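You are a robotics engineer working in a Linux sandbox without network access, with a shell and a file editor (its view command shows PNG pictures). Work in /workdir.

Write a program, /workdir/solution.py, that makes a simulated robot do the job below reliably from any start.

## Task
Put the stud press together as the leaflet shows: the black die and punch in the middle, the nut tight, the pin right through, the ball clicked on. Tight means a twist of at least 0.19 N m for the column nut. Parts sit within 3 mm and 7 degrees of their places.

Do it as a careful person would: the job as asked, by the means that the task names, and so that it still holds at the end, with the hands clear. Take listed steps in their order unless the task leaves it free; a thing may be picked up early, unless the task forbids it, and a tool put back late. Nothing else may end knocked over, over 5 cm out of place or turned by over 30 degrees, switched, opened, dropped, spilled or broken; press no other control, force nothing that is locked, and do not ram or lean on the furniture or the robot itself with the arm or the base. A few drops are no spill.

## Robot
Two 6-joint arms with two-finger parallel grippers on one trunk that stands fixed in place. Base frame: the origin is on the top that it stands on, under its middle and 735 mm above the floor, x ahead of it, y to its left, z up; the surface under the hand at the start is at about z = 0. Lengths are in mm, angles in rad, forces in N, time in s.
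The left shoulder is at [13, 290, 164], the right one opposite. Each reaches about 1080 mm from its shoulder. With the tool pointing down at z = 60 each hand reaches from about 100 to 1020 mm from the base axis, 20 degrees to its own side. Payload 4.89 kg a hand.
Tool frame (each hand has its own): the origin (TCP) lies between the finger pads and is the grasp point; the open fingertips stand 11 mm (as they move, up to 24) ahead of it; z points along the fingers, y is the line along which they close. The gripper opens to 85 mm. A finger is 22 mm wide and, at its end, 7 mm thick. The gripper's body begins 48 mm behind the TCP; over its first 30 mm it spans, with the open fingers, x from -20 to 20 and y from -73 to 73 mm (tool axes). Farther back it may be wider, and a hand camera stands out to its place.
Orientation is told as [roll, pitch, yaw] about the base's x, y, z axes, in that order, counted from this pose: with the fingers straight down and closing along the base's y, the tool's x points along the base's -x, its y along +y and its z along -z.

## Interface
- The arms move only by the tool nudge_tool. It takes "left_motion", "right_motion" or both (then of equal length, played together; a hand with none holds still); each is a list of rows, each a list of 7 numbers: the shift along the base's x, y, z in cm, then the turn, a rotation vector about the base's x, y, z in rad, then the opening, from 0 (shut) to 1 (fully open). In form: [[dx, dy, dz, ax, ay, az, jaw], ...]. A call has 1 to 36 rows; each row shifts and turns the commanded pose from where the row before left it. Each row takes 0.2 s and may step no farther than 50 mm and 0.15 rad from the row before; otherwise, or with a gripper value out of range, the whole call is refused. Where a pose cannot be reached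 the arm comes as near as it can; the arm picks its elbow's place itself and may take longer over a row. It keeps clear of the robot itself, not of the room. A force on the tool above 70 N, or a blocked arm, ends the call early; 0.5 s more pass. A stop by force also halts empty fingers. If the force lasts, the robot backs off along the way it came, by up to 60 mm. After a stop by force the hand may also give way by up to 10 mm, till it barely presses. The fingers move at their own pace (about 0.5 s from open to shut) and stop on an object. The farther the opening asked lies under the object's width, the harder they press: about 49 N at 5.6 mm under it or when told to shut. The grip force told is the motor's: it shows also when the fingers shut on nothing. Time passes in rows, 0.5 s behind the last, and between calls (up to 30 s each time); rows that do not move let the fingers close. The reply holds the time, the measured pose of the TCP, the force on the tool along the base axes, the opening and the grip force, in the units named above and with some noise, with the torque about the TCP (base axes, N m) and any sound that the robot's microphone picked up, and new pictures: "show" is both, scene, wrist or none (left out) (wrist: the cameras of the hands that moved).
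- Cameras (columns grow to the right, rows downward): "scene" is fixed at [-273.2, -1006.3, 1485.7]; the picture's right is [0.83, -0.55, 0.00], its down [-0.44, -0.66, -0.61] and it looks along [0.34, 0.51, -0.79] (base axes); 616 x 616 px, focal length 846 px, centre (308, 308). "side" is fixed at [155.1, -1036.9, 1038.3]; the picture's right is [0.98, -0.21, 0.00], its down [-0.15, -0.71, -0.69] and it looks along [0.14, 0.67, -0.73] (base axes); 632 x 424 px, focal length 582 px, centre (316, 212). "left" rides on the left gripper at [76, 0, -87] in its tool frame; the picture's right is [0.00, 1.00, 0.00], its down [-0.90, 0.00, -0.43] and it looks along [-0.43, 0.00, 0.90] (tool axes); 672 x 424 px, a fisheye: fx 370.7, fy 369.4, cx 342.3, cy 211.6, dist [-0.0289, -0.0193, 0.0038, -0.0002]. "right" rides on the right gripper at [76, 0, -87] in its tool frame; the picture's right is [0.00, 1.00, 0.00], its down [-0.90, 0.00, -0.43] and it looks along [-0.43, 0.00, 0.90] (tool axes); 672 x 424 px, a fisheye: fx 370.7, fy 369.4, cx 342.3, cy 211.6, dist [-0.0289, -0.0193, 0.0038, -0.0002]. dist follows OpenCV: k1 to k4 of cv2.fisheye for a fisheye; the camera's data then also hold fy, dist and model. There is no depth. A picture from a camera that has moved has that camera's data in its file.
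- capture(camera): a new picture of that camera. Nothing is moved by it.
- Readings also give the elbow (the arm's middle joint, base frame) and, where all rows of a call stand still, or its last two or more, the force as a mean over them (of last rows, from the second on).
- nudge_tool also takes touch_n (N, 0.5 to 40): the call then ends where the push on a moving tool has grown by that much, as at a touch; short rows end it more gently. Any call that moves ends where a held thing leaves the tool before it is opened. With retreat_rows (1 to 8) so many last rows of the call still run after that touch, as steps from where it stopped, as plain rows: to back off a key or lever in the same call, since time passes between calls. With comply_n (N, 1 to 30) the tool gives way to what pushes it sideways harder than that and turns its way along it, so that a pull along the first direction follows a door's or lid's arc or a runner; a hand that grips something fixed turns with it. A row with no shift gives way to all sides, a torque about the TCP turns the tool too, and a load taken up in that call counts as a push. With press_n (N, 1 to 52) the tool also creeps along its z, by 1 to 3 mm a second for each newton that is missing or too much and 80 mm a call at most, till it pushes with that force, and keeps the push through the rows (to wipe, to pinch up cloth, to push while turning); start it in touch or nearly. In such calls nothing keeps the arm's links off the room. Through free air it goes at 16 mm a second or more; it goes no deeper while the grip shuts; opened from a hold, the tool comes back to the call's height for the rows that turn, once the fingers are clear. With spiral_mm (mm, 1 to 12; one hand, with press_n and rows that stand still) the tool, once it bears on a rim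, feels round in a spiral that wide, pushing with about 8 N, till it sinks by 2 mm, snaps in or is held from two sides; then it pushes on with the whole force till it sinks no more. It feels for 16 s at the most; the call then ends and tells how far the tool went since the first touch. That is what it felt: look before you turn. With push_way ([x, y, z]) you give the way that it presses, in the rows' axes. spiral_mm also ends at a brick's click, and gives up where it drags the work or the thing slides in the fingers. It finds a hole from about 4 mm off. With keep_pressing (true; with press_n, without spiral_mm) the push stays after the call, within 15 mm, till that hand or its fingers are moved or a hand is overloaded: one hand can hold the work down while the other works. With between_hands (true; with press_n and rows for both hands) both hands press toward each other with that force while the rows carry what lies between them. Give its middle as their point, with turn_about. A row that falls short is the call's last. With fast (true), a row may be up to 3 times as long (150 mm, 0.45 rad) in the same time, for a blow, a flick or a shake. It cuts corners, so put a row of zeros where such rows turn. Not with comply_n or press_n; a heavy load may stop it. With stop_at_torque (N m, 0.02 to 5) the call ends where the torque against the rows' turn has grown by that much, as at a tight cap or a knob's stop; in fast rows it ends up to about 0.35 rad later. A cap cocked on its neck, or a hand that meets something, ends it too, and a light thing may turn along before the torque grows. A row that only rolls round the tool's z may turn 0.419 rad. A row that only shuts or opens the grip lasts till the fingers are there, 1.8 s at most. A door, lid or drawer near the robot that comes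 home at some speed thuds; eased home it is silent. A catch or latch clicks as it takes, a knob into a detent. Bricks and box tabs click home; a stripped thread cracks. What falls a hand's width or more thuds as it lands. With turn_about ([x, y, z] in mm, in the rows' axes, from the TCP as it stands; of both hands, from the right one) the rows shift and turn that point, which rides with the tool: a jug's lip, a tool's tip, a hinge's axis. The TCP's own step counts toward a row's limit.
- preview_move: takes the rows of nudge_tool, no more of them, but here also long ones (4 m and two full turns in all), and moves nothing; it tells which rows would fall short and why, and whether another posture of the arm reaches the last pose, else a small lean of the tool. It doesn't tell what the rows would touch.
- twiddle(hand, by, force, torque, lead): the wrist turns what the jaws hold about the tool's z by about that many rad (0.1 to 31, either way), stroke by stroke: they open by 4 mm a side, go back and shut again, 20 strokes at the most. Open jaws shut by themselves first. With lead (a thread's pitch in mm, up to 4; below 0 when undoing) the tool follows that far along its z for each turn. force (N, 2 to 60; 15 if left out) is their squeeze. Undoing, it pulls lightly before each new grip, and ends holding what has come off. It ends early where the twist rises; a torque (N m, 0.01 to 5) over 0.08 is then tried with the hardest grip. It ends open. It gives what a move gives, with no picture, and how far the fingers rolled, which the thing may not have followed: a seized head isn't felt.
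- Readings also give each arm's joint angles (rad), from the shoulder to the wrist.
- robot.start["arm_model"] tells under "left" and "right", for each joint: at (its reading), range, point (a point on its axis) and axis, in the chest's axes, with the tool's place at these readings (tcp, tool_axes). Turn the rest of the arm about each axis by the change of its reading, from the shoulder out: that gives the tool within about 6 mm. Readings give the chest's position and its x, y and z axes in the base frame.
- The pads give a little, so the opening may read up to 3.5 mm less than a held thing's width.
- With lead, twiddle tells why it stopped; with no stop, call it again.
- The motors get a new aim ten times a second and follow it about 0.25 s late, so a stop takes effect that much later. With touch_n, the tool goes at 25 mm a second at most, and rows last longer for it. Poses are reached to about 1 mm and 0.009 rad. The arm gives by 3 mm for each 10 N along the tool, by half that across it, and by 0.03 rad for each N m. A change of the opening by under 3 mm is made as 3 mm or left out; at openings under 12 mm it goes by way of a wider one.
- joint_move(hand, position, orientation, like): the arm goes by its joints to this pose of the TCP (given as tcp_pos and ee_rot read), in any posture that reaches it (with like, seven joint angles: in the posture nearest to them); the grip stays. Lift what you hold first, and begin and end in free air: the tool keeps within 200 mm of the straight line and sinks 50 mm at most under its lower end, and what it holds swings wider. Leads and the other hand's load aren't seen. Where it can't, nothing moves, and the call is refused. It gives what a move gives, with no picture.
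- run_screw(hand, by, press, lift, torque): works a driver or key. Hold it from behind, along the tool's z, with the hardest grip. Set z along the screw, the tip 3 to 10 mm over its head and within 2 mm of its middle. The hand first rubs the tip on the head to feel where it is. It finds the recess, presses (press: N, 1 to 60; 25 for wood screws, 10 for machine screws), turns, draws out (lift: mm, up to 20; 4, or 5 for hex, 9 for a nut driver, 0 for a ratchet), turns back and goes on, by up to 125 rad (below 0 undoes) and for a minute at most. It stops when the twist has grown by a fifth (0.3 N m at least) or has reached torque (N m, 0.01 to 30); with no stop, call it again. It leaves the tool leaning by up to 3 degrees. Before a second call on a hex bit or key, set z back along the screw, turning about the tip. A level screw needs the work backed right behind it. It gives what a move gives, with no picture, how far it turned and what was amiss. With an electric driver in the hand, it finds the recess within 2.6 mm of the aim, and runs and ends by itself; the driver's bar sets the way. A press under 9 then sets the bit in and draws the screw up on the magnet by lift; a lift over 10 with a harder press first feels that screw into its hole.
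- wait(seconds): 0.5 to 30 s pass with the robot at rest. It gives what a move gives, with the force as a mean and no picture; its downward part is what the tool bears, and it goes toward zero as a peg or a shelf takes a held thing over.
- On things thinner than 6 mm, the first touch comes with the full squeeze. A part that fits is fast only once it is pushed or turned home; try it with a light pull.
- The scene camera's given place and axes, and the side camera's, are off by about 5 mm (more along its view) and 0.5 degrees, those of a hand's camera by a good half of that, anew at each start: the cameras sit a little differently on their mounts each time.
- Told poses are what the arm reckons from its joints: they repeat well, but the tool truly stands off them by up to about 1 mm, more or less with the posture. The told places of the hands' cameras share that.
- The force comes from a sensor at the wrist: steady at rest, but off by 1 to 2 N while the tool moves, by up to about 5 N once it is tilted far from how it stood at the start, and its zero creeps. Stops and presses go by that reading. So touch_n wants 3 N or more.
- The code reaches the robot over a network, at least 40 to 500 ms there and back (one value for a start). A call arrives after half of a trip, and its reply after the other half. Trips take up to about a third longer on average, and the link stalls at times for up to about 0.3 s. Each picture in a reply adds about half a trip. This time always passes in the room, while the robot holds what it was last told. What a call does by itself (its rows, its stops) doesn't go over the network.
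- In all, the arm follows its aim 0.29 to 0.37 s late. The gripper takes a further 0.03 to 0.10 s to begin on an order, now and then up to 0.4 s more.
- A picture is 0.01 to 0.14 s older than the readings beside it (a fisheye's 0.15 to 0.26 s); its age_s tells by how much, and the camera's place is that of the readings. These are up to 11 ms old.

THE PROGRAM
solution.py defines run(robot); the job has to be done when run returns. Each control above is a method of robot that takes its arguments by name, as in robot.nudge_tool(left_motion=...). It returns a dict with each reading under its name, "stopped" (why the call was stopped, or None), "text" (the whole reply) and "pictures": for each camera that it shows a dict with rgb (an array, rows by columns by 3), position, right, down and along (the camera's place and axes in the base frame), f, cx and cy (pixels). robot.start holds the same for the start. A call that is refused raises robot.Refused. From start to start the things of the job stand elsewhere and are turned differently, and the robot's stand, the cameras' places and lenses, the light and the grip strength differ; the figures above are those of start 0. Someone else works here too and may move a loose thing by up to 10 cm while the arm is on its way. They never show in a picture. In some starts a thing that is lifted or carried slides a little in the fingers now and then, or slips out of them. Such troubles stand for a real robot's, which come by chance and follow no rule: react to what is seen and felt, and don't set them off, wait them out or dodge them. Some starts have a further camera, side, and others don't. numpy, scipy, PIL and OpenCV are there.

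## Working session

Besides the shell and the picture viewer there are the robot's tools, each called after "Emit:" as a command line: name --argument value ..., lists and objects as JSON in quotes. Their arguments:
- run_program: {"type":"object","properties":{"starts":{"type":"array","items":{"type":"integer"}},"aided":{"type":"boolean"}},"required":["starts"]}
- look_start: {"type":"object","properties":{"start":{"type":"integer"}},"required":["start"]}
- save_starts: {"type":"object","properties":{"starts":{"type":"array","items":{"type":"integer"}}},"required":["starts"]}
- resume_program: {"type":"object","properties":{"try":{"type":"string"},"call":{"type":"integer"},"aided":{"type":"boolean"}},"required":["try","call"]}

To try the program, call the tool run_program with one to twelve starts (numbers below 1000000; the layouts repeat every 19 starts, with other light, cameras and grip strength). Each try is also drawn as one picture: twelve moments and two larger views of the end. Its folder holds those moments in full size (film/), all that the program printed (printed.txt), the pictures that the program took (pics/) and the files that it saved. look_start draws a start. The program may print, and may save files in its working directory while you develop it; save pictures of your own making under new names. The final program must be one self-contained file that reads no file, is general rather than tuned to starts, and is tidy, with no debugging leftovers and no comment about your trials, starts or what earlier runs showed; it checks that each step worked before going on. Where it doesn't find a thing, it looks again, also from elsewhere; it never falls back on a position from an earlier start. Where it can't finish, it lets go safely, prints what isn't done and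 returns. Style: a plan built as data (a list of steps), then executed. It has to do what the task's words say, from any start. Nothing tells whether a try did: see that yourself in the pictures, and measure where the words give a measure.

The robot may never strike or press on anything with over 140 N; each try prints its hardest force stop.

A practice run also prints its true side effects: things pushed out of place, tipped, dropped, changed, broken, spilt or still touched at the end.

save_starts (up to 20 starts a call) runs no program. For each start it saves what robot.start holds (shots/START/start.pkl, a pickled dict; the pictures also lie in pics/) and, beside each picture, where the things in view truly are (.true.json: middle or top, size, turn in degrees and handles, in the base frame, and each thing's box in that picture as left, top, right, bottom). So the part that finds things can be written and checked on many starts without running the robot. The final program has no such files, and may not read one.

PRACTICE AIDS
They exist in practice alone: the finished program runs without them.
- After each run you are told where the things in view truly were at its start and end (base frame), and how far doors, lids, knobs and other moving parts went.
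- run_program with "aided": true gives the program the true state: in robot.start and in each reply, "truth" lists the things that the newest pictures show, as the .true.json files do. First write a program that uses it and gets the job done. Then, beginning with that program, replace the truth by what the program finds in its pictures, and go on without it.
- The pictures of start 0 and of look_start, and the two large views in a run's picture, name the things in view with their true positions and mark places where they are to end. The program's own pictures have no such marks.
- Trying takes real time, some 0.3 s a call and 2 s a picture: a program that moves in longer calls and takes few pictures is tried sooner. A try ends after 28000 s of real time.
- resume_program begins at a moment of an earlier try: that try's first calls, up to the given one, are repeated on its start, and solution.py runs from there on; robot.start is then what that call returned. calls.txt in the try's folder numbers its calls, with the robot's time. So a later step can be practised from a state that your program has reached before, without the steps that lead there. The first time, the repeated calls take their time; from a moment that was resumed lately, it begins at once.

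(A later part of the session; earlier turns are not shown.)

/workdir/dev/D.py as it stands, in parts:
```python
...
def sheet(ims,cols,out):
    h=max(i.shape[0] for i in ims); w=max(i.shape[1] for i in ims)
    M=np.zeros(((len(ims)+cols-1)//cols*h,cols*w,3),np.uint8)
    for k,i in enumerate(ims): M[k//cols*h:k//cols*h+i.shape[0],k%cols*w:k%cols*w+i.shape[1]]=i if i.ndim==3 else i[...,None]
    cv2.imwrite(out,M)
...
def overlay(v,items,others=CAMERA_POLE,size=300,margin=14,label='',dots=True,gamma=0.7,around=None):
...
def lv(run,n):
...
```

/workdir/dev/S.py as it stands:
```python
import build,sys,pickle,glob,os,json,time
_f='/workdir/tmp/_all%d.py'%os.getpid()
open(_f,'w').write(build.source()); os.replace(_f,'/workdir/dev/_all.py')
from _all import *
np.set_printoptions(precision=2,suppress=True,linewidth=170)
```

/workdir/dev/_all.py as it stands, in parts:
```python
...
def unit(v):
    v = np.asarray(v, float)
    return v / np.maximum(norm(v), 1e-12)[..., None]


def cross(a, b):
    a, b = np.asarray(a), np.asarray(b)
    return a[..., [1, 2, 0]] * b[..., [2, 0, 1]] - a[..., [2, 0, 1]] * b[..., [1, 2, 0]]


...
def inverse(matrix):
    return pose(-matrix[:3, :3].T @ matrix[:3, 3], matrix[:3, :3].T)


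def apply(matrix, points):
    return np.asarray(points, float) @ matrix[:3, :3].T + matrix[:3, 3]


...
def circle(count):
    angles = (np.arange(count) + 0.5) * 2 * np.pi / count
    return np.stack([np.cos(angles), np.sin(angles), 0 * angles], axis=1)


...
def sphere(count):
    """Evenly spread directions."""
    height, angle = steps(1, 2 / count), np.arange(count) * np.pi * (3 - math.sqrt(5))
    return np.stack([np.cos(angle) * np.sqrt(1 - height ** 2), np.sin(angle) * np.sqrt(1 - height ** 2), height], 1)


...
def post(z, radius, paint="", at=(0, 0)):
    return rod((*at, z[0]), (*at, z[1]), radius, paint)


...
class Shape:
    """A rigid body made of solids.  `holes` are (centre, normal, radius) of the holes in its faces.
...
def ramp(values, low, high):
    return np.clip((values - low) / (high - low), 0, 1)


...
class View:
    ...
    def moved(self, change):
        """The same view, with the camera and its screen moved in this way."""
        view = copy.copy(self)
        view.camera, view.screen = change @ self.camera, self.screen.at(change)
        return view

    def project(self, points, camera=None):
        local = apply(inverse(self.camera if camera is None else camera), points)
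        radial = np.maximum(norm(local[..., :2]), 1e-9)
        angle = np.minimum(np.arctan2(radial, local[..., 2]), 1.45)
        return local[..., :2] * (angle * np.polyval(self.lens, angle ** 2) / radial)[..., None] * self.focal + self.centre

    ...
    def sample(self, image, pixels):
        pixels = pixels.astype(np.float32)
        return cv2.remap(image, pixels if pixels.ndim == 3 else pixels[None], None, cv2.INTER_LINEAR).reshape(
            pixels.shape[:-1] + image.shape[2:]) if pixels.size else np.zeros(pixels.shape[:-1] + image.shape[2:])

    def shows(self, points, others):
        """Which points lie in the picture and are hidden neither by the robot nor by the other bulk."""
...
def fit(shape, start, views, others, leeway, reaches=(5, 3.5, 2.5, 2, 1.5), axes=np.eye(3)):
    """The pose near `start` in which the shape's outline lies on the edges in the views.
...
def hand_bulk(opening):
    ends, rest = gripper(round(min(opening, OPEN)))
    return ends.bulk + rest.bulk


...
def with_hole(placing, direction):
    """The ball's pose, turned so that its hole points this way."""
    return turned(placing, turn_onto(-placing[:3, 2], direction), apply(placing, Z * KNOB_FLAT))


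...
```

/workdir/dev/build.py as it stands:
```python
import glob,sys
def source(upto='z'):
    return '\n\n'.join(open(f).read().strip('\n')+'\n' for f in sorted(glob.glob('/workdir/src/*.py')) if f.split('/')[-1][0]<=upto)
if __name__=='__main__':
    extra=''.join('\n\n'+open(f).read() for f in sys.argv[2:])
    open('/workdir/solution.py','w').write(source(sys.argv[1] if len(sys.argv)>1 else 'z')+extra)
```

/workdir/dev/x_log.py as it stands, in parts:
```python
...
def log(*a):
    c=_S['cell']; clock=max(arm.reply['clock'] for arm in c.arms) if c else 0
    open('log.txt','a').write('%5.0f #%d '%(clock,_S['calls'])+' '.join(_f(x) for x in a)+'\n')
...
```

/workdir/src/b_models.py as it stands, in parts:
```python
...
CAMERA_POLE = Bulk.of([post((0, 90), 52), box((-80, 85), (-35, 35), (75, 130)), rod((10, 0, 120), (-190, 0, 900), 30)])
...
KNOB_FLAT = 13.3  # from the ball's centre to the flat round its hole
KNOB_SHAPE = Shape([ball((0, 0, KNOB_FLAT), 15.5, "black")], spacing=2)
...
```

```bash
cd /workdir && cat src/i_actions.py src/j_plan.py; cat dev/x_log.py
```

```text
# ---------------------------------------------------------------- handling the parts

def close_on(arm, part, grip):
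    arm.move(opening=0, rest=3)
    if abs(arm.width - grip.width) > 3.5:
        arm.move(opening=max(arm.width, grip.width) + SPREAD, rest=2)
        arm.move(backed(arm.aim, STANDOFF), step=15)
        raise Setback(f"the fingers did not close on the {part.kind.name} as they should")


def reach_in(arm, tool, part):
    """Run the open hand straight in to the pose; it backs out if it meets something on the way."""
    standoff = arm.aim
    arm.move(backed(tool, 20), step=15)
    if arm.move(tool, step=3, touch_n=5, rest=1):
        if (tool - arm.tool)[:3, 3] @ tool[:3, 2] > 3:
            arm.move(backed(arm.aim, 20), standoff, step=15)
            part.shunned += ((arm, tool, part.setbacks),)
            raise Setback(f"the hand met something on its way to the {part.kind.name}")
        arm.move(backed(arm.aim, 1), step=3)


def approach(cell, arm, part, tool, then):
    """Travel to this pose for the part's sake and give the view from there."""
    try:
        cell.travel(arm, tool, then, show=True)
    except Setback:
        part.shunned += ((arm, tool, part.setbacks),)
        raise
    return cell.view(arm)


def pick_up(cell, part, arm, grip, tool):
    kind, others = part.kind, cell.things(part)
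    arm.move(opening=grip.width + SPREAD)
    views = [approach(cell, arm, part, backed(tool, STANDOFF), [tool, shifted(tool, Z * LIFT)])]
    seen = fit(kind.shape, part.pose, views, others, (1.5, 1.5, 0.3, 0.005, 0.005, 0.02 * (not kind.round)), (6, 4, 3, 2, 1.5))
    if likeness(kind, seen, views, others) < 0.3:
        raise Setback(f"the {kind.name} is no longer where it was")
    reach_in(arm, seen @ inverse(part.pose) @ tool, part)
    close_on(arm, part, grip)
    arm.load, part.grip = part, grip
    if arm.move(shifted(arm.aim, Z * LIFT), step=5, touch_n=22):
        let_go(arm)
        raise Setback(f"the {kind.name} is stuck")


def let_go(arm):
    """Open the fingers and draw the hand back."""
    width, part = arm.load.grip.width, arm.unload()
    arm.move(opening=width + SPREAD, rest=2)
    arm.move(backed(arm.aim, STANDOFF), step=15, show=True)
    return part


def put_down(cell, arm):
    """Set the held part down on a free spot of the board."""
    part, things = arm.load, cell.things()
    below = max(fingertip(part.grip.width), apply(part.grip.hold, part.kind.shape.skin)[:, 2].max())
    spots = apply(cell.bench, list(itertools.product(range(-90, 150, 20), range(-370, 371, 20), [BOARD_TOP + 20])))
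    room = things[things.centre[:, 0, 2] > BOARD_TOP].distance(spots)
    for k in np.argsort(norm(spots - arm.aim[:3, 3]) / 12 - np.minimum(room, 70 + part.kind.shape.radius))[:150]:
        tool = pose(spots[k] + Z * below, tool_rotation(-Z, heading(spots[k] - arm.root)))
        if cell.stance(arm, tool, things) and cell.clearance(arm, tool, things) > 18 and cell.route(arm, tool, things):
            cell.travel(arm, tool)
            arm.move(shifted(tool, -Z * 35), step=2, touch_n=4)
            break
    let_go(arm).lost = True


def fetch(cell, part, step):
    """Pick the part up for this step and give the arm; where it is hemmed in, first move its nearest neighbour away."""
    for pick in itertools.takewhile(bool, (choose_pick(cell, part, step) for _ in range(10))):
        with suppress(Blocked):
            pick_up(cell, part, *pick)
            return pick[0]
    loose = [other for other in cell.parts if not (other is part or other.fitted or other.lost)]
    for other in sorted(loose, key=lambda other: gap(part.kind.shape, part.pose, other.bulk, 80)):
        if gap(part.kind.shape, part.pose, other.bulk, 80) < 80 and examine(cell, other) and (picks := plain_picks(cell, other)):
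            pick_up(cell, other, *picks[0])
            put_down(cell, picks[0][0])
            examine(cell, other)
            break
    raise Setback(f"there was no room to take the {part.kind.name}")


def hand_over(cell, giver, step):
    part, taker = giver.load, cell.other(giver)
    plan = plan_handover(cell, giver, part, part.grip, step)[1]
    if plan is None:
        put_down(cell, giver)
        raise Setback(f"the {part.kind.name} cannot be fitted as it is held")
    grip, offsets = plan
    taker.move(opening=grip.width + SPREAD)
    offset = cell.meet(giver, offsets, STANDOFF)
    held = giver.tool @ part.grip.hold
    seen = fit(part.kind.shape, held, [cell.view(taker)], cell.things(), (1, 1, 1, 0.003, 0.003, 0.003), (6, 4, 3, 2, 1.5))
    reach_in(taker, seen @ inverse(held) @ giver.tool @ offset, part)
    close_on(taker, part, grip)
    let_go(giver)
    taker.load, part.grip = part, grip
    giver.move(backed(giver.aim, STANDOFF), step=15)
    return taker


def inspect_ball(cell, arm):
    """Show the held ball to the other camera until that has seen its hole squarely; False if it never does."""
    part, other = arm.load, cell.other(arm)
    own = cell.view(arm)
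    measure_hold(cell, arm, own)
    centre, hand = apply(part.grip.hold, Z * KNOB_FLAT), hand_bulk(part.grip.width)
    views, centres = [own.moved(inverse(arm.tool))], [centre]
    other.move(opening=OPEN)
    for _ in range(5):
        hole = -part.grip.hold[:3, 2]
        ways = [way for way in sphere(150) if way @ hole > 0.86 and np.isinf(hand.hit(centre + 16 * way, way[None], -3)[0])]
        offsets = [pose(centre, turn_onto(Z, way)) @ looking(Z * 165, np.zeros(3), yaw) for way in ways for yaw in steps(np.pi, 0.8)]
        offsets = [offset for offset in offsets if hand_gap(OPEN, offset, hand) > 15]
        if not offsets:
            break
        cell.meet(arm, offsets)
        views.append(cell.view(other).moved(inverse(arm.tool)))
        seen = fit(KNOB_SHAPE, part.grip.hold, views[-1:], hand[:0], (1.5, 1.5, 1.5, 0, 0, 0), (7, 5, 3, 2, 1.5))
        centres.append(apply(seen, Z * KNOB_FLAT))
        other.move(backed(other.aim, 60))
        hole, found = hole_in_ball(views, centres, hand[:0], hole)
        part.grip = replace(part.grip, hold=with_hole(part.grip.hold, hole))
        if found and angle_between(hole, views[-1].eye - centre) < 0.8:
            return True
    return False


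def make_ready(cell, arm, step):
    """Pass the part from hand to hand until one can fit it; gives that arm."""
    for _ in range(3):
        if (step.kind is not KNOB or inspect_ball(cell, arm)) and plan_fit(cell, arm, arm.load, arm.load.grip, step)[0] < np.inf:
            return arm
        arm = hand_over(cell, arm, step)
    raise Setback(f"neither hand gets a grip with which it can fit the {step.kind.name}")


def line_up(cell, arm, step):
    """Hover before the seat and look at both; gives the tool's goal and how far short of its seat that leaves the part."""
    part, support = arm.load, step.support(cell)
    for _ in range(5):
        cost, plan = plan_fit(cell, arm, part, part.grip, step)
        if cost == np.inf:
            break
        tool, short = plan
        placing = tool @ part.grip.hold
        hover = shifted(tool, -step.way_in(cell) * (step.entry + HOVER - short))
        try:
            view = approach(cell, arm, part, hover, [tool, backed(tool, STANDOFF)])
        except Blocked:
            continue
        measure_hold(cell, arm, view)
        change = drift(cell, cell.past_loads(view), support)
        goal, moved = change @ placing @ inverse(part.grip.hold), change @ support.pose
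        support.pose = pose([*moved[:2, 3], support.pose[2, 3]], turn(Z * heading(moved[:3, 0])))
        if norm((goal - tool)[:3, 3]) < 6 and angle_between(goal[:3, 2], tool[:3, 2]) < 0.1:
            return goal, short
    raise Setback(f"the {part.kind.name}, as it sits in the fingers, cannot be brought before its seat")


def fit_in(cell, arm, step):
    """Guide the held part into its seat, feeling round for the way in where it catches."""
    if step.through:
        line_up(cell, arm, step)
        insist_on(cell, [step.through], cell.past_loads(cell.view(arm)))
    goal, short = line_up(cell, arm, step)
    way, hover, depth = step.way_in(cell), arm.aim, step.entry - short
    near_enough = np.clip(0.4 * depth, 2.5, 6)

    def left():
        return (goal - arm.tool)[:3, 3] @ way

    arm.trim(shifted(goal, -way * (depth + 4)), way)
    arm.move(shifted(goal, way * (3 if short == step.rest else 0)), step=2, rest=1, touch_n=step.touch)
    for press, width, least in ((10, 4, 1.5), (12, 4, near_enough), (16, 5, near_enough), (22, 6, near_enough)):
        if left() > least and norm(cross((goal - arm.tool)[:3, 3], way)) < 5.5:
            arm.move(rest=3, press_n=press, spiral_mm=width, push_way=way.tolist())
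    if left() > near_enough:
        arm.move(shifted(arm.aim, -way * (depth + 4 - left())), step=4, touch_n=25)
        arm.move(hover, step=10)
        raise Setback(f"the {step.kind.name} does not go into its seat")


def is_seated(cell, part, step, views):
    """Whether the views show the part in its seat, or resting on the way into it."""
    part.pose = step.home(cell, step.rest)
    views = [view.moved(inverse(drift(cell, view, step.support(cell)))) for view in views]
    others, finds = cell.things(part), []
    for short in np.linspace(0, step.rest, 1 + int(step.rest / 3)):
        placing = fit(part.kind.shape, step.home(cell, short), views, others, (1, 1, 1.5, 0.02, 0.02, 0.02), (7, 5, 3, 2, 1.5))
        if part.kind.apart(placing, step.home(cell, short)) < max(2.8, 0.05 * part.kind.shape.radius):
            finds.append((likeness(part.kind, placing, views, others), short))
    score, short = max(finds, default=(0, step.rest))
    part.pose = step.home(cell, short)
    return score > step.sure


def second_look(cell, part):
    views = []
    for _ in range(2):
        views.append(cell.look_closely(part.middle, 0.8 * part.kind.shape.radius, views, cell.things(part)))
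    return views


def is_in_place(cell, part, step, view):
    """Whether the part is seated, as this view shows it or else on a second look."""
    return is_seated(cell, part, step, [view]) or is_seated(cell, part, step, second_look(cell, part))


def look_over(cell, steps, view=None):
    """Those of these earlier steps whose parts are no longer in their seats."""
    parts = {step: next(part for part in cell.parts if part.fitted is step) for step in steps}
    view = view or cell.look_closely(np.mean([part.middle for part in parts.values()], 0), 40, [], cell.things(*parts.values()))
    return [step for step, part in parts.items() if not is_in_place(cell, part, step, view)]


def insist_on(cell, steps, view=None):
    """Have those of these earlier steps done again whose parts have left their seats."""
    if undone := look_over(cell, steps, view):
        for part in cell.parts:
            part.fitted = None if part.fitted in undone else part.fitted
        raise Undone(*undone)


def come_over(cell, part, step, opening, height):
    """Bring a hand straight over the part's axis; gives the arm and its pose with the fingertips at that height of the part."""
    place, things = apply(part.pose, Z * (height + fingertip(opening))), cell.things()
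    for arm in sorted(cell.arms, key=lambda arm: norm(arm.aim[:3, 3] - place)):
        for swing in (0, -0.5, 0.5, -1, 1):
            tool = pose(place, tool_rotation(-Z, heading(place - arm.root) + swing))
            if cell.stance(arm, tool, things) and cell.stance(arm, backed(tool, STANDOFF), things):
                arm.move(opening=opening)
                cell.travel(arm, backed(tool, STANDOFF), then=[tool], show=True)
                return arm, drift(cell, cell.view(arm), step.support(cell)) @ tool
    raise Setback(f"no hand can get over the {part.kind.name}")


def screw_down(cell, part, step):
    arm, tool = come_over(cell, part, step, 40, 6)
    reach_in(arm, tool, part)
    tight, height = False, np.inf
    while not tight and tool[2, 3] - step.rest - 4 < arm.tool[2, 3] < height - 1:
        height = arm.tool[2, 3]
        tight = arm.screw(NUT_TORQUE, THREAD_PITCH)
    arm.unwind(STANDOFF)
    arm.move(backed(tool, STANDOFF), show=True)
    if not (tight and is_in_place(cell, part, replace(step, rest=0.0), cell.view(arm))):
        raise Setback("the nut is not down tight")


def click_on(cell, part, step):
    arm, tool = come_over(cell, part, step, 0, KNOB_FLAT + 15.4)
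    arm.move(backed(tool, 6), step=15)
    if arm.move(backed(tool, -8), step=2, touch_n=4):
        for press in (40, 52):
            if not any("snap" in sound for hand in cell.arms for sound in hand.heard):
                arm.move(rest=15, press_n=press)
    arm.move(backed(tool, STANDOFF), step=15)
    if not any("snap" in sound for hand in cell.arms for sound in hand.heard):
        raise Setback("the ball has not clicked on")
# ---------------------------------------------------------------- the plan

NUT_TORQUE, THREAD_PITCH = 0.3, 1.25
TRIES = 8


@dataclass(eq=False)
class Step:
    """One part, and how it is fitted to the part that it goes `on`, in that part's frame."""
    kind: Kind
    on: Kind
    seat: np.ndarray
    entry: float  # how far short of its seat it first meets something
    way: tuple = (0, 0, -1)  # the direction in which it goes in
    touch: float = 5.0  # the push at which it counts as having caught
    slack: float = 0.0  # how far it may be left to slide home by its weight
    steepest: float = 1.0  # how far the hand may lean
    rest: float = 0.0  # how far short of its seat it stays until `finish` drives it home
    finish: Callable = None
    sure: float = 0.48  # the likeness from which it counts as seen in its seat
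    covers: tuple = ()  # earlier steps that are looked over first, as they cannot be mended afterwards
    through: "Step" = None  # the step that fits the part through which it is passed

    def support(self, cell):
        return next(part for part in cell.parts if part.fitted and part.kind is self.on)

    def way_in(self, cell):
        return self.support(cell).pose[:3, :3] @ self.way

    def home(self, cell, short=0.0):
        return shifted(self.support(cell).pose @ self.seat, -short * self.way_in(cell))


DIE_STEPS = [Step(kind, BASE, pose((0, y, 30.8)), entry=14, slack=5)
             for kind, y in zip((BRASS_DIE, BLACK_DIE, BRASS_DIE), STATIONS)]
FENCE_STEP = Step(FENCE, BASE, pose((33, 0, 28.5)), entry=17, covers=(*DIE_STEPS,))
SPRING_STEPS = [Step(SPRING, HEAD, pose((0, y, 15.8)), entry=4, sure=0.78) for y in STATIONS]
PUNCH_STEPS = [Step(kind, HEAD, pose((0, y, -12.3)), entry=52, slack=5, through=spring)
               for kind, y, spring in zip((BRASS_PUNCH, BLACK_PUNCH, BRASS_PUNCH), STATIONS, SPRING_STEPS)]
PLAN = [
    *DIE_STEPS,
    FENCE_STEP,
    Step(HEAD, BASE, pose((0, 0, 86)), entry=88, touch=9, steepest=0.6, covers=(*DIE_STEPS, FENCE_STEP)),
    Step(WASHER, BASE, pose((COLUMN_X, 0, 156.3)), entry=19, slack=4),
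    Step(NUT, BASE, pose((COLUMN_X, 0, 162.6)), entry=12.5, rest=8.3, finish=screw_down),
    *SPRING_STEPS,
    *PUNCH_STEPS,
    Step(LEVER, HEAD, pose((0, 0, 52)), entry=21, covers=(*PUNCH_STEPS,)),
    Step(PIN, HEAD, pose((PIVOT_X, 23.5, 61), turn_onto(Z, -Y)), entry=42, way=(0, 1, 0), touch=8),
    Step(KNOB, LEVER, pose((HANDLE_X, 0, 79)), entry=13.5, steepest=1.7, rest=1.3, finish=click_on),
]
KIT = [step.kind for step in PLAN]


def carry_out(cell, step):
    """Fit the step's part; after a setback, go on from wherever the part then is."""
    part, placed, held_tries = None, False, 0
    for _ in range(TRIES):
        try:
            if step.covers and not part:
                insist_on(cell, step.covers)
            placed = placed and is_seated(cell, part, step, second_look(cell, part))
            if not placed:
                arm = next((arm for arm in cell.arms if arm.load), None)
                held_tries = held_tries + 1 if arm else 0
                if arm and (arm.load is not part or held_tries > 2):
                    put_down(cell, arm)
                if not (arm and arm.load):
                    part, held_tries = seek(cell, step.kind, KIT, step.home(cell)), 0
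                    arm = fetch(cell, part, step)
                arm = make_ready(cell, arm, step)
                fit_in(cell, arm, step)
                placed = True
                let_go(arm)
                if not is_seated(cell, part, step, [cell.view(arm)]):
                    continue
            if step.finish:
                step.finish(cell, part, step)
            part.fitted = step
            return True
        except Setback as setback:
            print(f"Setback: {setback}.")
            if part:
                part.setbacks += 1
    return False


def withdraw(cell):
    """Put down whatever is still held, and take both hands away from the press."""
    for arm in cell.arms:
        with suppress(Setback):
            if arm.load:
                put_down(cell, arm)
        with suppress(Setback):
            cell.park(arm, np.array([[*apply(cell.bench, (50, 0, 120)), 130]]))


def names_of(steps):
    return ", ".join(step.kind.name for step in steps)


def run(robot):
    cell, remaining, redone = Cell(robot), list(PLAN), 0
    try:
        get_bearings(cell)
        survey(cell, KIT)
        while remaining and redone < TRIES:
            try:
                if not carry_out(cell, remaining[0]):
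                    break
                remaining.pop(0)
            except Undone as undone:
                print(f"Setback: out of its seat again: {names_of(undone.args)}.")
                remaining, redone = [*undone.args, *remaining], redone + 1
        with suppress(Setback):
            remaining = remaining or look_over(cell, [step for step in PLAN if step.kind is not WASHER and step not in SPRING_STEPS])
    except Exception as trouble:
        print(f"Stopping: {trouble}.")
    if cell.bench is not None:
        withdraw(cell)
    print(f"Not in place: {names_of(remaining)}." if remaining else "The press is assembled.")
# ---- development hooks
import pickle as _pk, time as _t, traceback as _tb, functools as _ft, resource as _rs
_S=dict(n=0,cell=None,calls=0,depth=0)
def _f(x):
    if isinstance(x,np.ndarray): return str(np.round(x[:3,3] if x.shape==(4,4) else x,1).tolist()).replace(', ',' ')
    if isinstance(x,(float,np.floating)): return '%.2f'%x
    return str(x)
def log(*a):
    c=_S['cell']; clock=max(arm.reply['clock'] for arm in c.arms) if c else 0
    open('log.txt','a').write('%5.0f #%d '%(clock,_S['calls'])+' '.join(_f(x) for x in a)+'\n')
def _state():
    c=_S['cell']
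    return dict(leaflet=list(vars(c.leaflet).values()),bench=c.bench,parts=[(p.kind.name,p.pose,p.grip and (p.grip.hold,p.grip.width,p.grip.cost),p.lost,bool(p.fitted)) for p in c.parts],
        arms=[(a.name,a.mount,a.tint,a.aim,a.opening,a.load and c.parts.index(a.load),a.tool) for a in c.arms],calls=_S['calls'])
def _save(view,tag):
    _S['n']+=1; name='v%03d_%s.pkl'%(_S['n'],tag.replace(' ','_'))
    _pk.dump(dict(png=cv2.imencode('.png',view.rgb)[1],told=view.told,camera=view.camera,focal=view.focal,centre=view.centre,lens=view.lens,size=view.size,hand=view.arm.name,
        screen=list(vars(view.screen).values()),state=_state(),truth=view.arm.reply.get('truth')),open(name,'wb')); return name[:4]
_view=Cell.view
def _v(self,arm):
    v=_view(self,arm); v.tag=_save(v,[f.name for f in _tb.extract_stack() if f.name in('find_base','get_bearings','survey','examine','examine_ball','pick_up','hand_over','inspect_ball','line_up','second_look','come_over','look_over','fit_in','screw_down','carry_out')][-1]+'_'+_S.get('kind','')); return v
Cell.view=_v
def _wrap(name,after=None,before=None):
    f=globals()[name]
    @_ft.wraps(f)
    def g(*a,**k):
        t=_t.process_time(); b=before(*a,**k) if before else None
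        try: r=f(*a,**k)
        except (Setback,Missing,Undone) as e: log('!!',name,str(e)[:100]); raise
        except Exception: log('CRASH',_tb.format_exc()); raise
        if after: log(name,*after(r,b,*a,**k),'cpu%.1f'%(_t.process_time()-t))
        return r
    globals()[name]=g
_tilt=lambda T:round(math.degrees(angle_between(T[:3,2],Z)))
_lean=lambda T:round(math.degrees(angle_between(T[:3,2],-Z)))
def _b(cell,T): return inverse(cell.bench)@T
_wrap('get_bearings',lambda r,b,c:(c.bench,heading(c.bench[:3,0])*1e3,*[a.mount for a in c.arms]))
_wrap('survey',lambda r,b,c,*a,**k:[' '.join('%s%s/%d'%(p.kind.name.replace('brass ','').replace('black ','b'),str(p.middle.round().astype(int).tolist()).replace(', ',' '),_tilt(p.pose)) for p in c.parts if not p.fitted)])
_wrap('find_leaflet',lambda r,b,c,v:(c.leaflet.centre[0,0],c.leaflet.half[0,0,1]-217))
_idf=identify
def identify(w,*a,**k):
    r=_idf(w,*a,**k); _S['score']=[round(float(f[0]),2) for f in r]; return r
_wrap('examine',lambda r,b,c,p:(p.kind.name,[v.tag for v in r],p.middle,'moved',norm(p.middle-b),'tilt',_tilt(p.pose),_S.get('score')),lambda c,p:p.middle)
_wrap('examine_ball',lambda r,b,c,p,v:(len(v),-p.pose[:3,2]))
_wrap('choose_pick',lambda r,b,c,p,s:('NONE',) if r is None else (r[0].name,'lean',_lean(r[2]),'w',r[1].width,'cost',r[1].cost,'mid',apply(r[1].hold,p.kind.shape.centre),'rel',_lean(r[1].hold)))
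_wrap('reach_in',lambda r,b,arm,tool,p:('corr',b,'miss',(arm.tool-tool)[:3,3],arm.reply['stopped'] or ''),lambda arm,tool,p:(tool-backed(arm.aim,-STANDOFF))[:3,3])
_wrap('pick_up',lambda r,b,c,p,a,g,t:('width',a.width,'F',a.force))
_wrap('hand_over',lambda r,b,c,g,s:(r.name,'width',r.width,r.tool,_lean(r.tool)))
_wrap('inspect_ball',lambda r,b,c,a:(r,(-a.load.grip.hold[:3,2]*100).round()))
_wrap('put_down',lambda r,b,c,a:(a.tool,))
def _hold(r,b,c,a,v):
    h=a.load.grip.hold; k=a.load.kind
    return v.tag,'d',apply(h,k.shape.centre)-apply(b,k.shape.centre),'rot',np.degrees(rotvec_of(h[:3,:3]@b[:3,:3].T))[1],'sup',edge_support(k.shape,a.tool@h,[v],c.things())
_wrap('measure_hold',_hold,lambda c,a,v:a.load.grip.hold)
_wrap('line_up',lambda r,b,c,a,s:('drift',_S['drift'],'short',r[1],'lean',_lean(r[0]),'yaw',a.yaw_of(r[0])))
_dr=drift
def drift(c,v,p):
    r=_dr(c,v,p); _S['drift']=np.r_[apply(r,p.pose[:3,3])-p.pose[:3,3],heading(r[:3,0])*1e3]; return r
_lu=line_up
def line_up(c,a,s):
    r=_lu(c,a,s); _S['goal']=r[0]; _S['way']=s.way_in(c); return r
_mv=Arm.move
def _m(self,*g,**k):
    r=_mv(self,*g,**k)
    if ('touch_n' in k or 'press_n' in k) and _tb.extract_stack()[-2].name in('fit_in','click_on'):
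        log('   ','spiral' if 'spiral_mm' in k else 'press' if 'press_n' in k else 'touch','off',(self.tool-_S['goal'])[:3,3],'F',self.force,'w',self.width,(r or '')[:60],self.reply.get('heard') or '')
    return r
Arm.move=_m
_sc=Arm.screw
def _s(self,*a):
    r=_sc(self,*a); log('    screw',self.tool,self.reply['stopped'],self.reply[self.name+'_joint angles'][-1],repr(self.reply['text'][:330])); return r
Arm.screw=_s
_wrap('fit_in')
_lk=likeness
def likeness(*a):
    r=_lk(*a); _S['like']=r; _S['likepose']=a[1]; return r
_wrap('is_seated',lambda r,b,c,p,s,v:(p.kind.name,r,[x.tag for x in v],'like',_S['like'],'off',(_S['likepose']-p.pose)[:3,3],'drift',_S['drift']),lambda *a:_S.update(like=0.))
_ri=reach_in
def reach_in(*a):
    _S['prelike']=_S.get('like'); log('    like',_S.get('like')); return _ri(*a)
for _n in('screw_down','click_on','seek','make_ready','carry_out','withdraw'): _wrap(_n)
_co=carry_out
def carry_out(c,s):
    _S['kind']=s.kind.name; k=[i for i,x in enumerate(PLAN) if x is s][0]; _pk.dump(_state(),open('state%02d.pkl'%k,'wb'))
    log('== STEP',k,s.kind.name,'rss',_rs.getrusage(0).ru_maxrss//1024); return _co(c,s)
class _R:
    def __init__(s,r): s._r=r
    def __getattr__(s,n):
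        x=getattr(s._r,n)
        if n in('nudge_tool','twiddle','capture','preview_move','wait'):
            def g(**k):
                _S['calls']+=1; r=x(**k)
                if r.get('heard') : log('    heard',r['heard'])
                if r.get('stopped') and 'touch_n' not in k and 'press_n' not in k and n!='twiddle' or 'out of reach' in r.get('text',''): log('    STOP',r.get('stopped'),[r[h+'_joint angles'] for h in HANDS] if 'out of reach' in r['text'] else '',_tb.extract_stack()[-3].name)
                return r
            return g
        return x
_ci=Cell.__init__
def _c(self,robot): _ci(self,robot); _S['cell']=self
Cell.__init__=_c
_run=run
def run(robot):
    try: _run(_R(robot)); log('END')
    except Exception: log(_tb.format_exc()); raise
```

```bash
cd /workdir && cat dev/t50.py dev/D.py | head -120; ls runs | tr '\n' ' '; ls runs/*/v*inspect_ball* | wc -l; ls runs/*/v*examine_ball* | wc -l
```

```text
from D import *
ims=[]
for it in sys.argv[1:]:
    run,a,b=it.split(':')
    for n in range(int(a),int(b)+1):
        v=lv(run,n); st=v.state; arm=[x for x in st['arms'] if x[5]]
        if not arm or 'inspect' not in v.name: continue
        arm=arm[0]; hold=st['parts'][arm[5]][2][0]; T=arm[6]@hold
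        t=[t for t in v.truth or [] if 'ball' in t['name']]
        ims.append(overlay(v,[(KNOB_SHAPE,T)],CAMERA_POLE,size=250,margin=10,dots=False,gamma=.45,label=f"{run[9:]} {n} {'own' if arm[0]==v.arm.name else ''} {t and t[0]['tilt']}"))
        print(run,n,arm[0],'hole guess tool',-hold[:3,2],'view dir tool',unit(apply(inverse(arm[6]),v.eye)-apply(hold,Z*KNOB_FLAT)),'tool z up %.2f'%arm[6][2,2],t and (t[0]['tilt'],t[0]['yaw']))
sheet(ims,6,'../tmp/o.png')
from S import *
class FakeArm:
    def __init__(s,name,mount): s.name=name; s.mount=mount; s.tint=None
def loadview(f,arm):
    d=pickle.load(open(f,'rb')); v=View.__new__(View)
    for k in ('rgb','told','focal','centre','lens','size'): setattr(v,k,d[k])
    v.screen=Bulk(*d['screen']); v.arm=arm[d['hand']]; v.camera=v.told@v.arm.mount; v.name=os.path.basename(f)[:-4]; v.data=d
    return v
def loadrun(d):
    arms={}
    for h in HANDS:
        m,bench=pickle.load(open(f'{d}/{h}.pkl','rb')); arms[h]=FakeArm(h,m)
    return [loadview(f,arms) for f in sorted(glob.glob(d+'/v[0-9]*.pkl'))],bench
def sheet(ims,cols,out):
    h=max(i.shape[0] for i in ims); w=max(i.shape[1] for i in ims)
    M=np.zeros(((len(ims)+cols-1)//cols*h,cols*w,3),np.uint8)
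    for k,i in enumerate(ims): M[k//cols*h:k//cols*h+i.shape[0],k%cols*w:k%cols*w+i.shape[1]]=i if i.ndim==3 else i[...,None]
    cv2.imwrite(out,M)
def plain(v,sc=1,mask=False):
    im=(255*(v.rgb[...,::-1]/255.)**0.75)
    if mask: im=im*(0.5+0.5*v.free[...,None])
    im=cv2.resize(im.astype(np.uint8)[::-1,::-1],None,fx=sc,fy=sc,interpolation=cv2.INTER_AREA)
    cv2.putText(im,v.name,(3,12),0,0.45,(0,255,255),1); return im
def overlay(v,items,others=CAMERA_POLE,size=300,margin=14,label='',dots=True,gamma=0.7,around=None):
    uv=np.concatenate([v.project(apply(T,sh.outline(apply(inverse(T),v.eye))[0] if others is CAMERA_POLE else Trace(v,sh,T,others).points)) for sh,T in items])
    al=np.concatenate([v.project(apply(T,sh.skin)) for sh,T in (around or items)])
    c=(al.min(0)+al.max(0))/2; half=(al.max(0)-al.min(0)).max()/2+margin; sc=size/2/half
    M=np.array([[-sc,0,size/2+sc*c[0]],[0,-sc,size/2+sc*c[1]]])
    im=cv2.warpAffine((255*(v.rgb[...,::-1]/255.)**gamma).astype(np.uint8),M,(size,size),flags=cv2.INTER_CUBIC)
    if dots:
        for p in uv@M[:,:2].T+M[:,2]: cv2.circle(im,(int(p[0]*16),int(p[1]*16)),12,(255,0,255),-1,cv2.LINE_AA,4)
    cv2.putText(im,label or v.name,(3,12),0,0.42,(0,255,255),1)
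    return im
RUNS=[3,4,5,7,8,9,12,13,17,18]
def truth(r): return pickle.load(open(f'../runs/013_start{r}/truth.pkl','rb'))
def fixed(b): return (BASE_SHAPE.bulk+BOARD.bulk+HOLDERS+ROOM).at(b)+CAMERA_POLE
KINDS={'stud die':BRASS_DIE,'eyelet die':BLACK_DIE,'stud punch':BRASS_PUNCH,'eyelet punch':BLACK_PUNCH,'return spring':SPRING,'column nut':NUT,'thick washer':WASHER,'handle ball':KNOB,'press head':HEAD,'press lever':LEVER,'edge fence':FENCE,'pivot pin':PIN}
def prep(r):
    vs,b=loadrun(f'../runs/013_start{r}'); F=fixed(b)
    g=apply(b,np.array([(x,y,11) for x in range(-130,180,15) for y in range(-400,400,15)]))
    for h in HANDS:
        m=[v for v in vs if v.arm.name==h and 'base' in v.name]
        m[0].arm.tint=np.median(np.concatenate([v.sample(v.rgb,v.project(g[v.shows(g,F)])) for v in m]),0)
    for v in vs: v.screen=v.screen+ROOM[1:].at(b)+CAMERA_POLE
    return vs,b,F
def judge(finds,T):
    out=[]
    for t in T:
        k=KINDS[t['name']]; c=[(norm(apply(f[2],k.shape.centre)-t['centre']),i) for i,f in enumerate(finds) if f[1] is k]
        if not c: out.append((k.name,None)); continue
        d,i=min(c); f=finds[i]; tilt=math.degrees(angle_between(f[2][:3,2],Z))
        if k.twins: tilt=min(tilt,180-tilt)
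        dy=0
        if not k.round and t['tilt']<45: m=180 if k is FENCE else 360; dy=(math.degrees(heading(f[2][:3,0]))-90-t['yaw']+m/2)%m-m/2
        out.append((k.name,d,0 if k is KNOB else tilt-t['tilt'],dy,f[0],f,t))
    return out
KBYNAME={k.name:k for k in [BASE]+list(KINDS.values())}
def lv(run,n):
    f=glob.glob(f'../runs/{run}/v{n:03d}_*.pkl')[0]; d=pickle.load(open(f,'rb')); v=View.__new__(View)
    for k in ('told','focal','centre','lens','size','camera'): setattr(v,k,d[k])
    v.rgb=cv2.imdecode(d['png'],1); st=d['state']; a=[a for a in st['arms'] if a[0]==d['hand']][0]
    v.arm=FakeArm(a[0],a[1]); v.arm.tint=a[2]; v.arm.aim=a[3]; v.arm.opening=a[4]; v.arm.tool=a[6]; v.load=a[5]
    v.screen=Bulk(*d['screen']); v.name=os.path.basename(f)[:-4]; v.data=d; v.state=st; v.bench=st['bench']
    v.parts=[(KBYNAME[p[0]],)+tuple(p[1:]) for p in st['parts']]
    v.truth=d['truth']
    return v
def things_of(v,*but):
    return sum([p[0].shape.bulk.at(p[1]) for i,p in enumerate(v.parts) if not(p[2] or p[3] or i in but or p[0] in but)],(BOARD.bulk+HOLDERS+ROOM+(Bulk(*v.state['leaflet']) if 'leaflet' in v.state else ROOM[:0])).at(v.bench)+CAMERA_POLE)
def held(v):
    p=v.parts[v.load]; return p[0],v.arm.tool@p[2][0]
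class FR:
    def __init__(s,n): s.start=pickle.load(open(f'../shots/{n%19}/start.pkl','rb'))
def put(arm,T,width=None):
    arm.reply=dict(arm.reply); arm.reply[arm.name+'_tcp_pos']=T[:3,3].tolist(); arm.reply[arm.name+'_ee_rot']=Rotation.from_matrix(T[:3,:3]@DOWN).as_euler('xyz').tolist(); arm.aim=T
    if width is not None: arm.reply[arm.name+'_width']=width; arm.opening=width
def restore(st,n):
    cell=Cell(FR(n)); cell.bench=st['bench']; cell.surveyed=True; cell.leaflet=Bulk(*st['leaflet']) if 'leaflet' in st else leaflet_bulk(0).at(pose(Y*40))
    cell.parts=[Part(KBYNAME[k],P,g and Grip(g[0],g[1],g[2],0,True),l,f) for k,P,g,l,f in st['parts']]
    for arm,(nm,m,t,aim,op,load,tool) in zip(cell.arms,st['arms']):
        arm.mount,arm.tint=m,t; put(arm,tool,op); arm.aim=aim; arm.load=cell.parts[load] if load else None
    return cell
class Mock:
    """kinematic stand-in for the robot"""
    class Refused(Exception): pass
    def __init__(s,cell): s.cell=cell; s.start=cell.robot.start; s.rows=0; s.T={a.name:a.aim for a in cell.arms}; s.w={a.name:a.opening for a in cell.arms}
    def nudge_tool(s,**k):
        for a in s.cell.arms:
            for r in k.get(a.name+'_motion',[]):
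                T=s.T[a.name]; s.T[a.name]=pose(T[:3,3]+np.array(r[:3])*10,turn(r[3:6])@T[:3,:3]); s.w[a.name]=max(r[6]*85,getattr(s,'grasp',0)); s.rows+=1
            if a.load: s.w[a.name]=a.load.grip.width
        rep=dict(stopped=None,text='',pictures={},clock=s.rows*.2)
        for h,T in s.T.items():
            rep.update({h+'_tcp_pos':T[:3,3].tolist(),h+'_ee_rot':Rotation.from_matrix(T[:3,:3]@DOWN).as_euler('xyz').tolist(),h+'_width':s.w[h],h+'_wrist_force':[0,0,0]})
        return rep
def mock(cell):
    m=Mock(cell); cell.robot=m
    for a in cell.arms: a.robot=m
    return m
002_start1 003_start0 004_start1 005_start1 006_start1 007_start1 008_start1 009_start1 010_start1 011_start7 012_start18 012_start4 012_start5 012_start7 013_start12 013_start13 013_start17 013_start18 013_start3 013_start4 013_start5 013_start7 013_start8 013_start9 014_start1 014_start13 015_start0 015_start1 016_start0 016_start1 016_start2 016_start3 016_start4 016_start5 016_start6 016_start7 017_start1 017_start12 017_start14 017_start2 017_start5 017_start7 017_start8 017_start9 018_start8 019_start8 020_start10 020_start12 020_start15 020_start17 020_start18 020_start2 020_start3 020_start4 020_start7 50
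77
```

```bash
cd /workdir && for r in runs/017_* runs/019_* runs/020_*; do echo "== $r"; awk '/STEP 15/{p=1} p' $r/log.txt | grep -v "^.*    like\|measure_hold\|reach_in\|is_seated" | cut -c1-170 | grep "examine_ball\|inspect_ball\|hand_over\|choose_pick\|put_down\|!!\|heard\|carry_out"; ls $r | grep -c "ball" ; done
```

```text
== runs/017_start1
 1024 #285 examine_ball 5 [0.0 0.0 -1.0] cpu0.5
 1024 #285 choose_pick left lean 1 w 30.80 cost 0.18 mid [-0.0 0.0 14.9] rel 0 cpu0.1
 1051 #296 inspect_ball True [-1.0 -3.0 100.0] cpu0.4
 1076 #307     heard snap
14
== runs/017_start12
0
== runs/017_start14
  864 #253 examine_ball 2 [-0.0 0.6 0.8] cpu0.0
  864 #253 choose_pick left lean 53 w 30.80 cost 0.47 mid [-4.0 0.0 17.9] rel 90 cpu0.1
  900 #265 inspect_ball True [99.0 13.0 1.0] cpu0.8
  938 #279     heard snap
11
== runs/017_start2
0
== runs/017_start5
  899 #276 examine_ball 2 [-0.0 -0.6 0.8] cpu0.0
  899 #276 choose_pick left lean 7 w 30.80 cost 0.18 mid [0.0 0.0 14.9] rel 150 cpu0.2
  928 #287 inspect_ball True [-47.0 5.0 -88.0] cpu0.5
  956 #297 !! hand_over the left arm did not get where it was sent (stopped in row 3 (left hand): the arm was blocked (forea
  956 #297 !! make_ready the left arm did not get where it was sent (stopped in row 3 (left hand): the arm was blocked (forea
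  976 #303 inspect_ball True [-8.0 13.0 99.0] cpu3.1
  999 #316     heard snap
14
== runs/017_start7
0
== runs/017_start8
 1354 #348 examine_ball 2 [0.1 0.6 0.8] cpu0.0
 1354 #348 choose_pick left lean 56 w 30.80 cost 0.38 mid [-4.0 0.0 14.9] rel 90 cpu0.1
 1390 #360 inspect_ball True [99.0 10.0 2.0] cpu0.8
 1426 #373     heard snap
11
== runs/017_start9
  982 #263 examine_ball 5 [0.0 -0.0 -1.0] cpu0.5
  982 #263 choose_pick left lean 1 w 30.80 cost 0.18 mid [-0.0 0.0 14.9] rel 0 cpu0.1
 1013 #274 inspect_ball True [-95.0 6.0 30.0] cpu0.5
 1067 #288     heard snap
14
== runs/019_start8
0
== runs/020_start10
 1055 #275 examine_ball 5 [0.0 0.0 -1.0] cpu0.5
 1055 #275 choose_pick left lean 1 w 30.80 cost 0.18 mid [-0.0 0.0 14.9] rel 0 cpu0.1
 1098 #290 inspect_ball True [6.0 -97.0 23.0] cpu1.2
 1126 #299 hand_over right width 30.40 [344.1 152.6 173.7] 37 cpu0.4
 1147 #305 inspect_ball False [2.0 -67.0 -75.0] cpu0.6
 1171 #314 hand_over left width 30.80 [438.4 -147.3 252.6] 64 cpu0.4
 1193 #322 inspect_ball True [-60.0 -16.0 78.0] cpu0.9
 1198 #324     heard thud
 1201 #324 !! line_up the ball has left the fingers
 1201 #324 !! fit_in the ball has left the fingers
 1242 #332 examine_ball 5 [0.1 -0.1 -1.0] cpu0.6
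 1242 #332 choose_pick right lean 7 w 30.80 cost 0.18 mid [-0.0 0.0 14.9] rel 0 cpu0.4
 1294 #350 inspect_ball True [53.0 57.0 63.0] cpu1.3
 1324 #361     heard snap
41
== runs/020_start12
  935 #275 examine_ball 5 [0.0 0.0 -1.0] cpu0.5
  935 #275 choose_pick left lean 1 w 30.80 cost 0.27 mid [-0.0 0.0 17.9] rel 0 cpu0.1
  964 #287 inspect_ball True [-1.0 -5.0 100.0] cpu0.8
  986 #299     heard snap
16
== runs/020_start15
 1318 #316 examine_ball 5 [0.0 0.0 -1.0] cpu0.5
 1318 #316 choose_pick left lean 1 w 30.80 cost 0.18 mid [-0.0 0.0 14.9] rel 0 cpu0.1
 1348 #327 inspect_ball True [12.0 4.0 99.0] cpu0.4
 1381 #341     heard snap
18
== runs/020_start17
  983 #261 examine_ball 5 [0.0 -0.0 -1.0] cpu0.4
  983 #261 choose_pick left lean 1 w 30.80 cost 0.18 mid [-0.0 0.0 14.9] rel 0 cpu0.1
 1017 #273 inspect_ball True [27.0 -14.0 95.0] cpu0.7
 1040 #283     heard snap
18
== runs/020_start18
 1078 #273 examine_ball 5 [0.0 0.0 -1.0] cpu0.5
 1078 #273 choose_pick left lean 1 w 30.80 cost 0.18 mid [-0.0 0.0 14.9] rel 0 cpu0.1
 1114 #285 inspect_ball True [68.0 -32.0 66.0] cpu0.8
 1143 #297     heard snap
16
== runs/020_start2
 1071 #278 examine_ball 5 [0.0 -0.0 -1.0] cpu0.5
 1071 #278 choose_pick left lean 1 w 30.80 cost 0.18 mid [-0.0 0.0 14.9] rel 0 cpu0.1
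 1102 #290 inspect_ball True [5.0 3.0 100.0] cpu0.8
 1124 #302     heard snap
18
== runs/020_start3
 1057 #307 examine_ball 5 [0.0 0.0 -1.0] cpu0.5
 1057 #307 choose_pick left lean 1 w 30.80 cost 0.18 mid [-0.0 0.0 14.9] rel 0 cpu0.1
 1086 #318 !! inspect_ball the right arm did not get where it was sent (stopped in row 25 (right hand): the arm was blocked; th
 1086 #318 !! make_ready the right arm did not get where it was sent (stopped in row 25 (right hand): the arm was blocked; th
 1092 #323 inspect_ball True [6.0 7.0 100.0] cpu0.6
 1110 #333     heard snap
24
== runs/020_start4
  871 #264 examine_ball 5 [0.0 0.0 -1.0] cpu0.5
  871 #264 choose_pick left lean 1 w 30.80 cost 0.18 mid [-0.0 0.0 14.9] rel 0 cpu0.1
  923 #283 inspect_ball True [-42.0 72.0 -56.0] cpu1.5
  951 #293 hand_over right width 30.70 [448.0 -200.8 165.0] 83 cpu0.8
  982 #302 inspect_ball True [69.0 71.0 11.0] cpu0.9
  996 #307 put_down [434.1 180.4 92.4] cpu0.1
  996 #307 !! hand_over the ball cannot be fitted as it is held
  996 #307 !! make_ready the ball cannot be fitted as it is held
 1014 #311 examine_ball 3 [-0.9 -0.2 -0.3] cpu0.2
 1014 #311 choose_pick left lean 44 w 30.80 cost 0.27 mid [-0.0 0.0 17.9] rel 30 cpu0.1
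 1040 #322 inspect_ball True [55.0 -9.0 83.0] cpu0.4
 1067 #335     heard snap
26
== runs/020_start7
 1173 #308 examine_ball 5 [0.0 0.0 -1.0] cpu0.5
 1173 #308 choose_pick left lean 1 w 30.80 cost 0.18 mid [-0.0 0.0 14.9] rel 0 cpu0.1
 1207 #320 inspect_ball True [5.0 5.0 100.0] cpu0.8
 1232 #332     heard snap
18awk: fatal: cannot open file `runs/019_start8/log.txt' for reading: No such file or directory
```

```bash
cd /workdir/dev && cat S.py | head -20; cat > t51.py <<'E'
from D import *
ims=[]
rows=[]
for f in sorted(glob.glob('../runs/0[12]*/v*inspect_ball*.pkl')):
    run=f.split('/')[2]; n=int(os.path.basename(f)[1:4]); v=lv(run,n); st=v.state
    arm=[x for x in st['arms'] if x[5]]
    if not arm: continue
    arm=arm[0]; own=arm[0]==v.arm.name
    hold=st['parts'][arm[5]][2][0]; hand=hand_bulk(30.8)
    w=v.moved(inverse(arm[6]))
    seen=fit(KNOB_SHAPE,hold,[w],hand[:0],(1.5,1.5,1.5,0,0,0),(7,5,3,2,1.5))
    c=apply(seen,Z*KNOB_FLAT)
    ways=sphere(3000); first=unit(cross(ways,[.6,.8,0])); ring=circle(8)[:,:1,None]*first+circle(8)[:,1:2,None]*cross(ways,first)
    mouths=c+KNOB_FLAT*ways
    facing=ramp((unit(w.eye-mouths)*ways).sum(1),.15,.6)*w.shows(mouths,hand[:0])
    I,A=(w.sample(w.soft,w.project(mouths+r*ring)).mean(-1) for r in (2.3,6.3))
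    inside,around=np.log(I+6.),np.log(A+6.)
    merit=facing*(np.sort(around,0)[1]-inside.mean(0)-.12); k=merit.argmax()
    T=arm[6]@with_hole(seen,ways[k])
    disc=Shape([post((-0.1,0),4)],spacing=3)
    im=overlay(v,[(disc,T)],CAMERA_POLE,size=200,margin=6,dots=True,gamma=.45,label=f"{run[1:3]}/{run[9:]} {n} {'own' if own else ''} {merit[k]:.2f}",around=[(KNOB_SHAPE,T)])
    cv2.putText(im,f"in {I[:,k].mean():.0f} ar {np.median(A[:,k]):.0f} f {facing[k]:.1f}",(3,195),0,.42,(0,255,255),1)
    if not own: ims.append(im)
    else: rows.append(im)
sheet(ims,8,'../tmp/o.png'); sheet(rows,8,'../tmp/o2.png'); print(len(ims),len(rows))
E
python3 t51.py
```

```text
import build,sys,pickle,glob,os,json,time
_f='/workdir/tmp/_all%d.py'%os.getpid()
open(_f,'w').write(build.source()); os.replace(_f,'/workdir/dev/_all.py')
from _all import *
np.set_printoptions(precision=2,suppress=True,linewidth=170)
28 22
```

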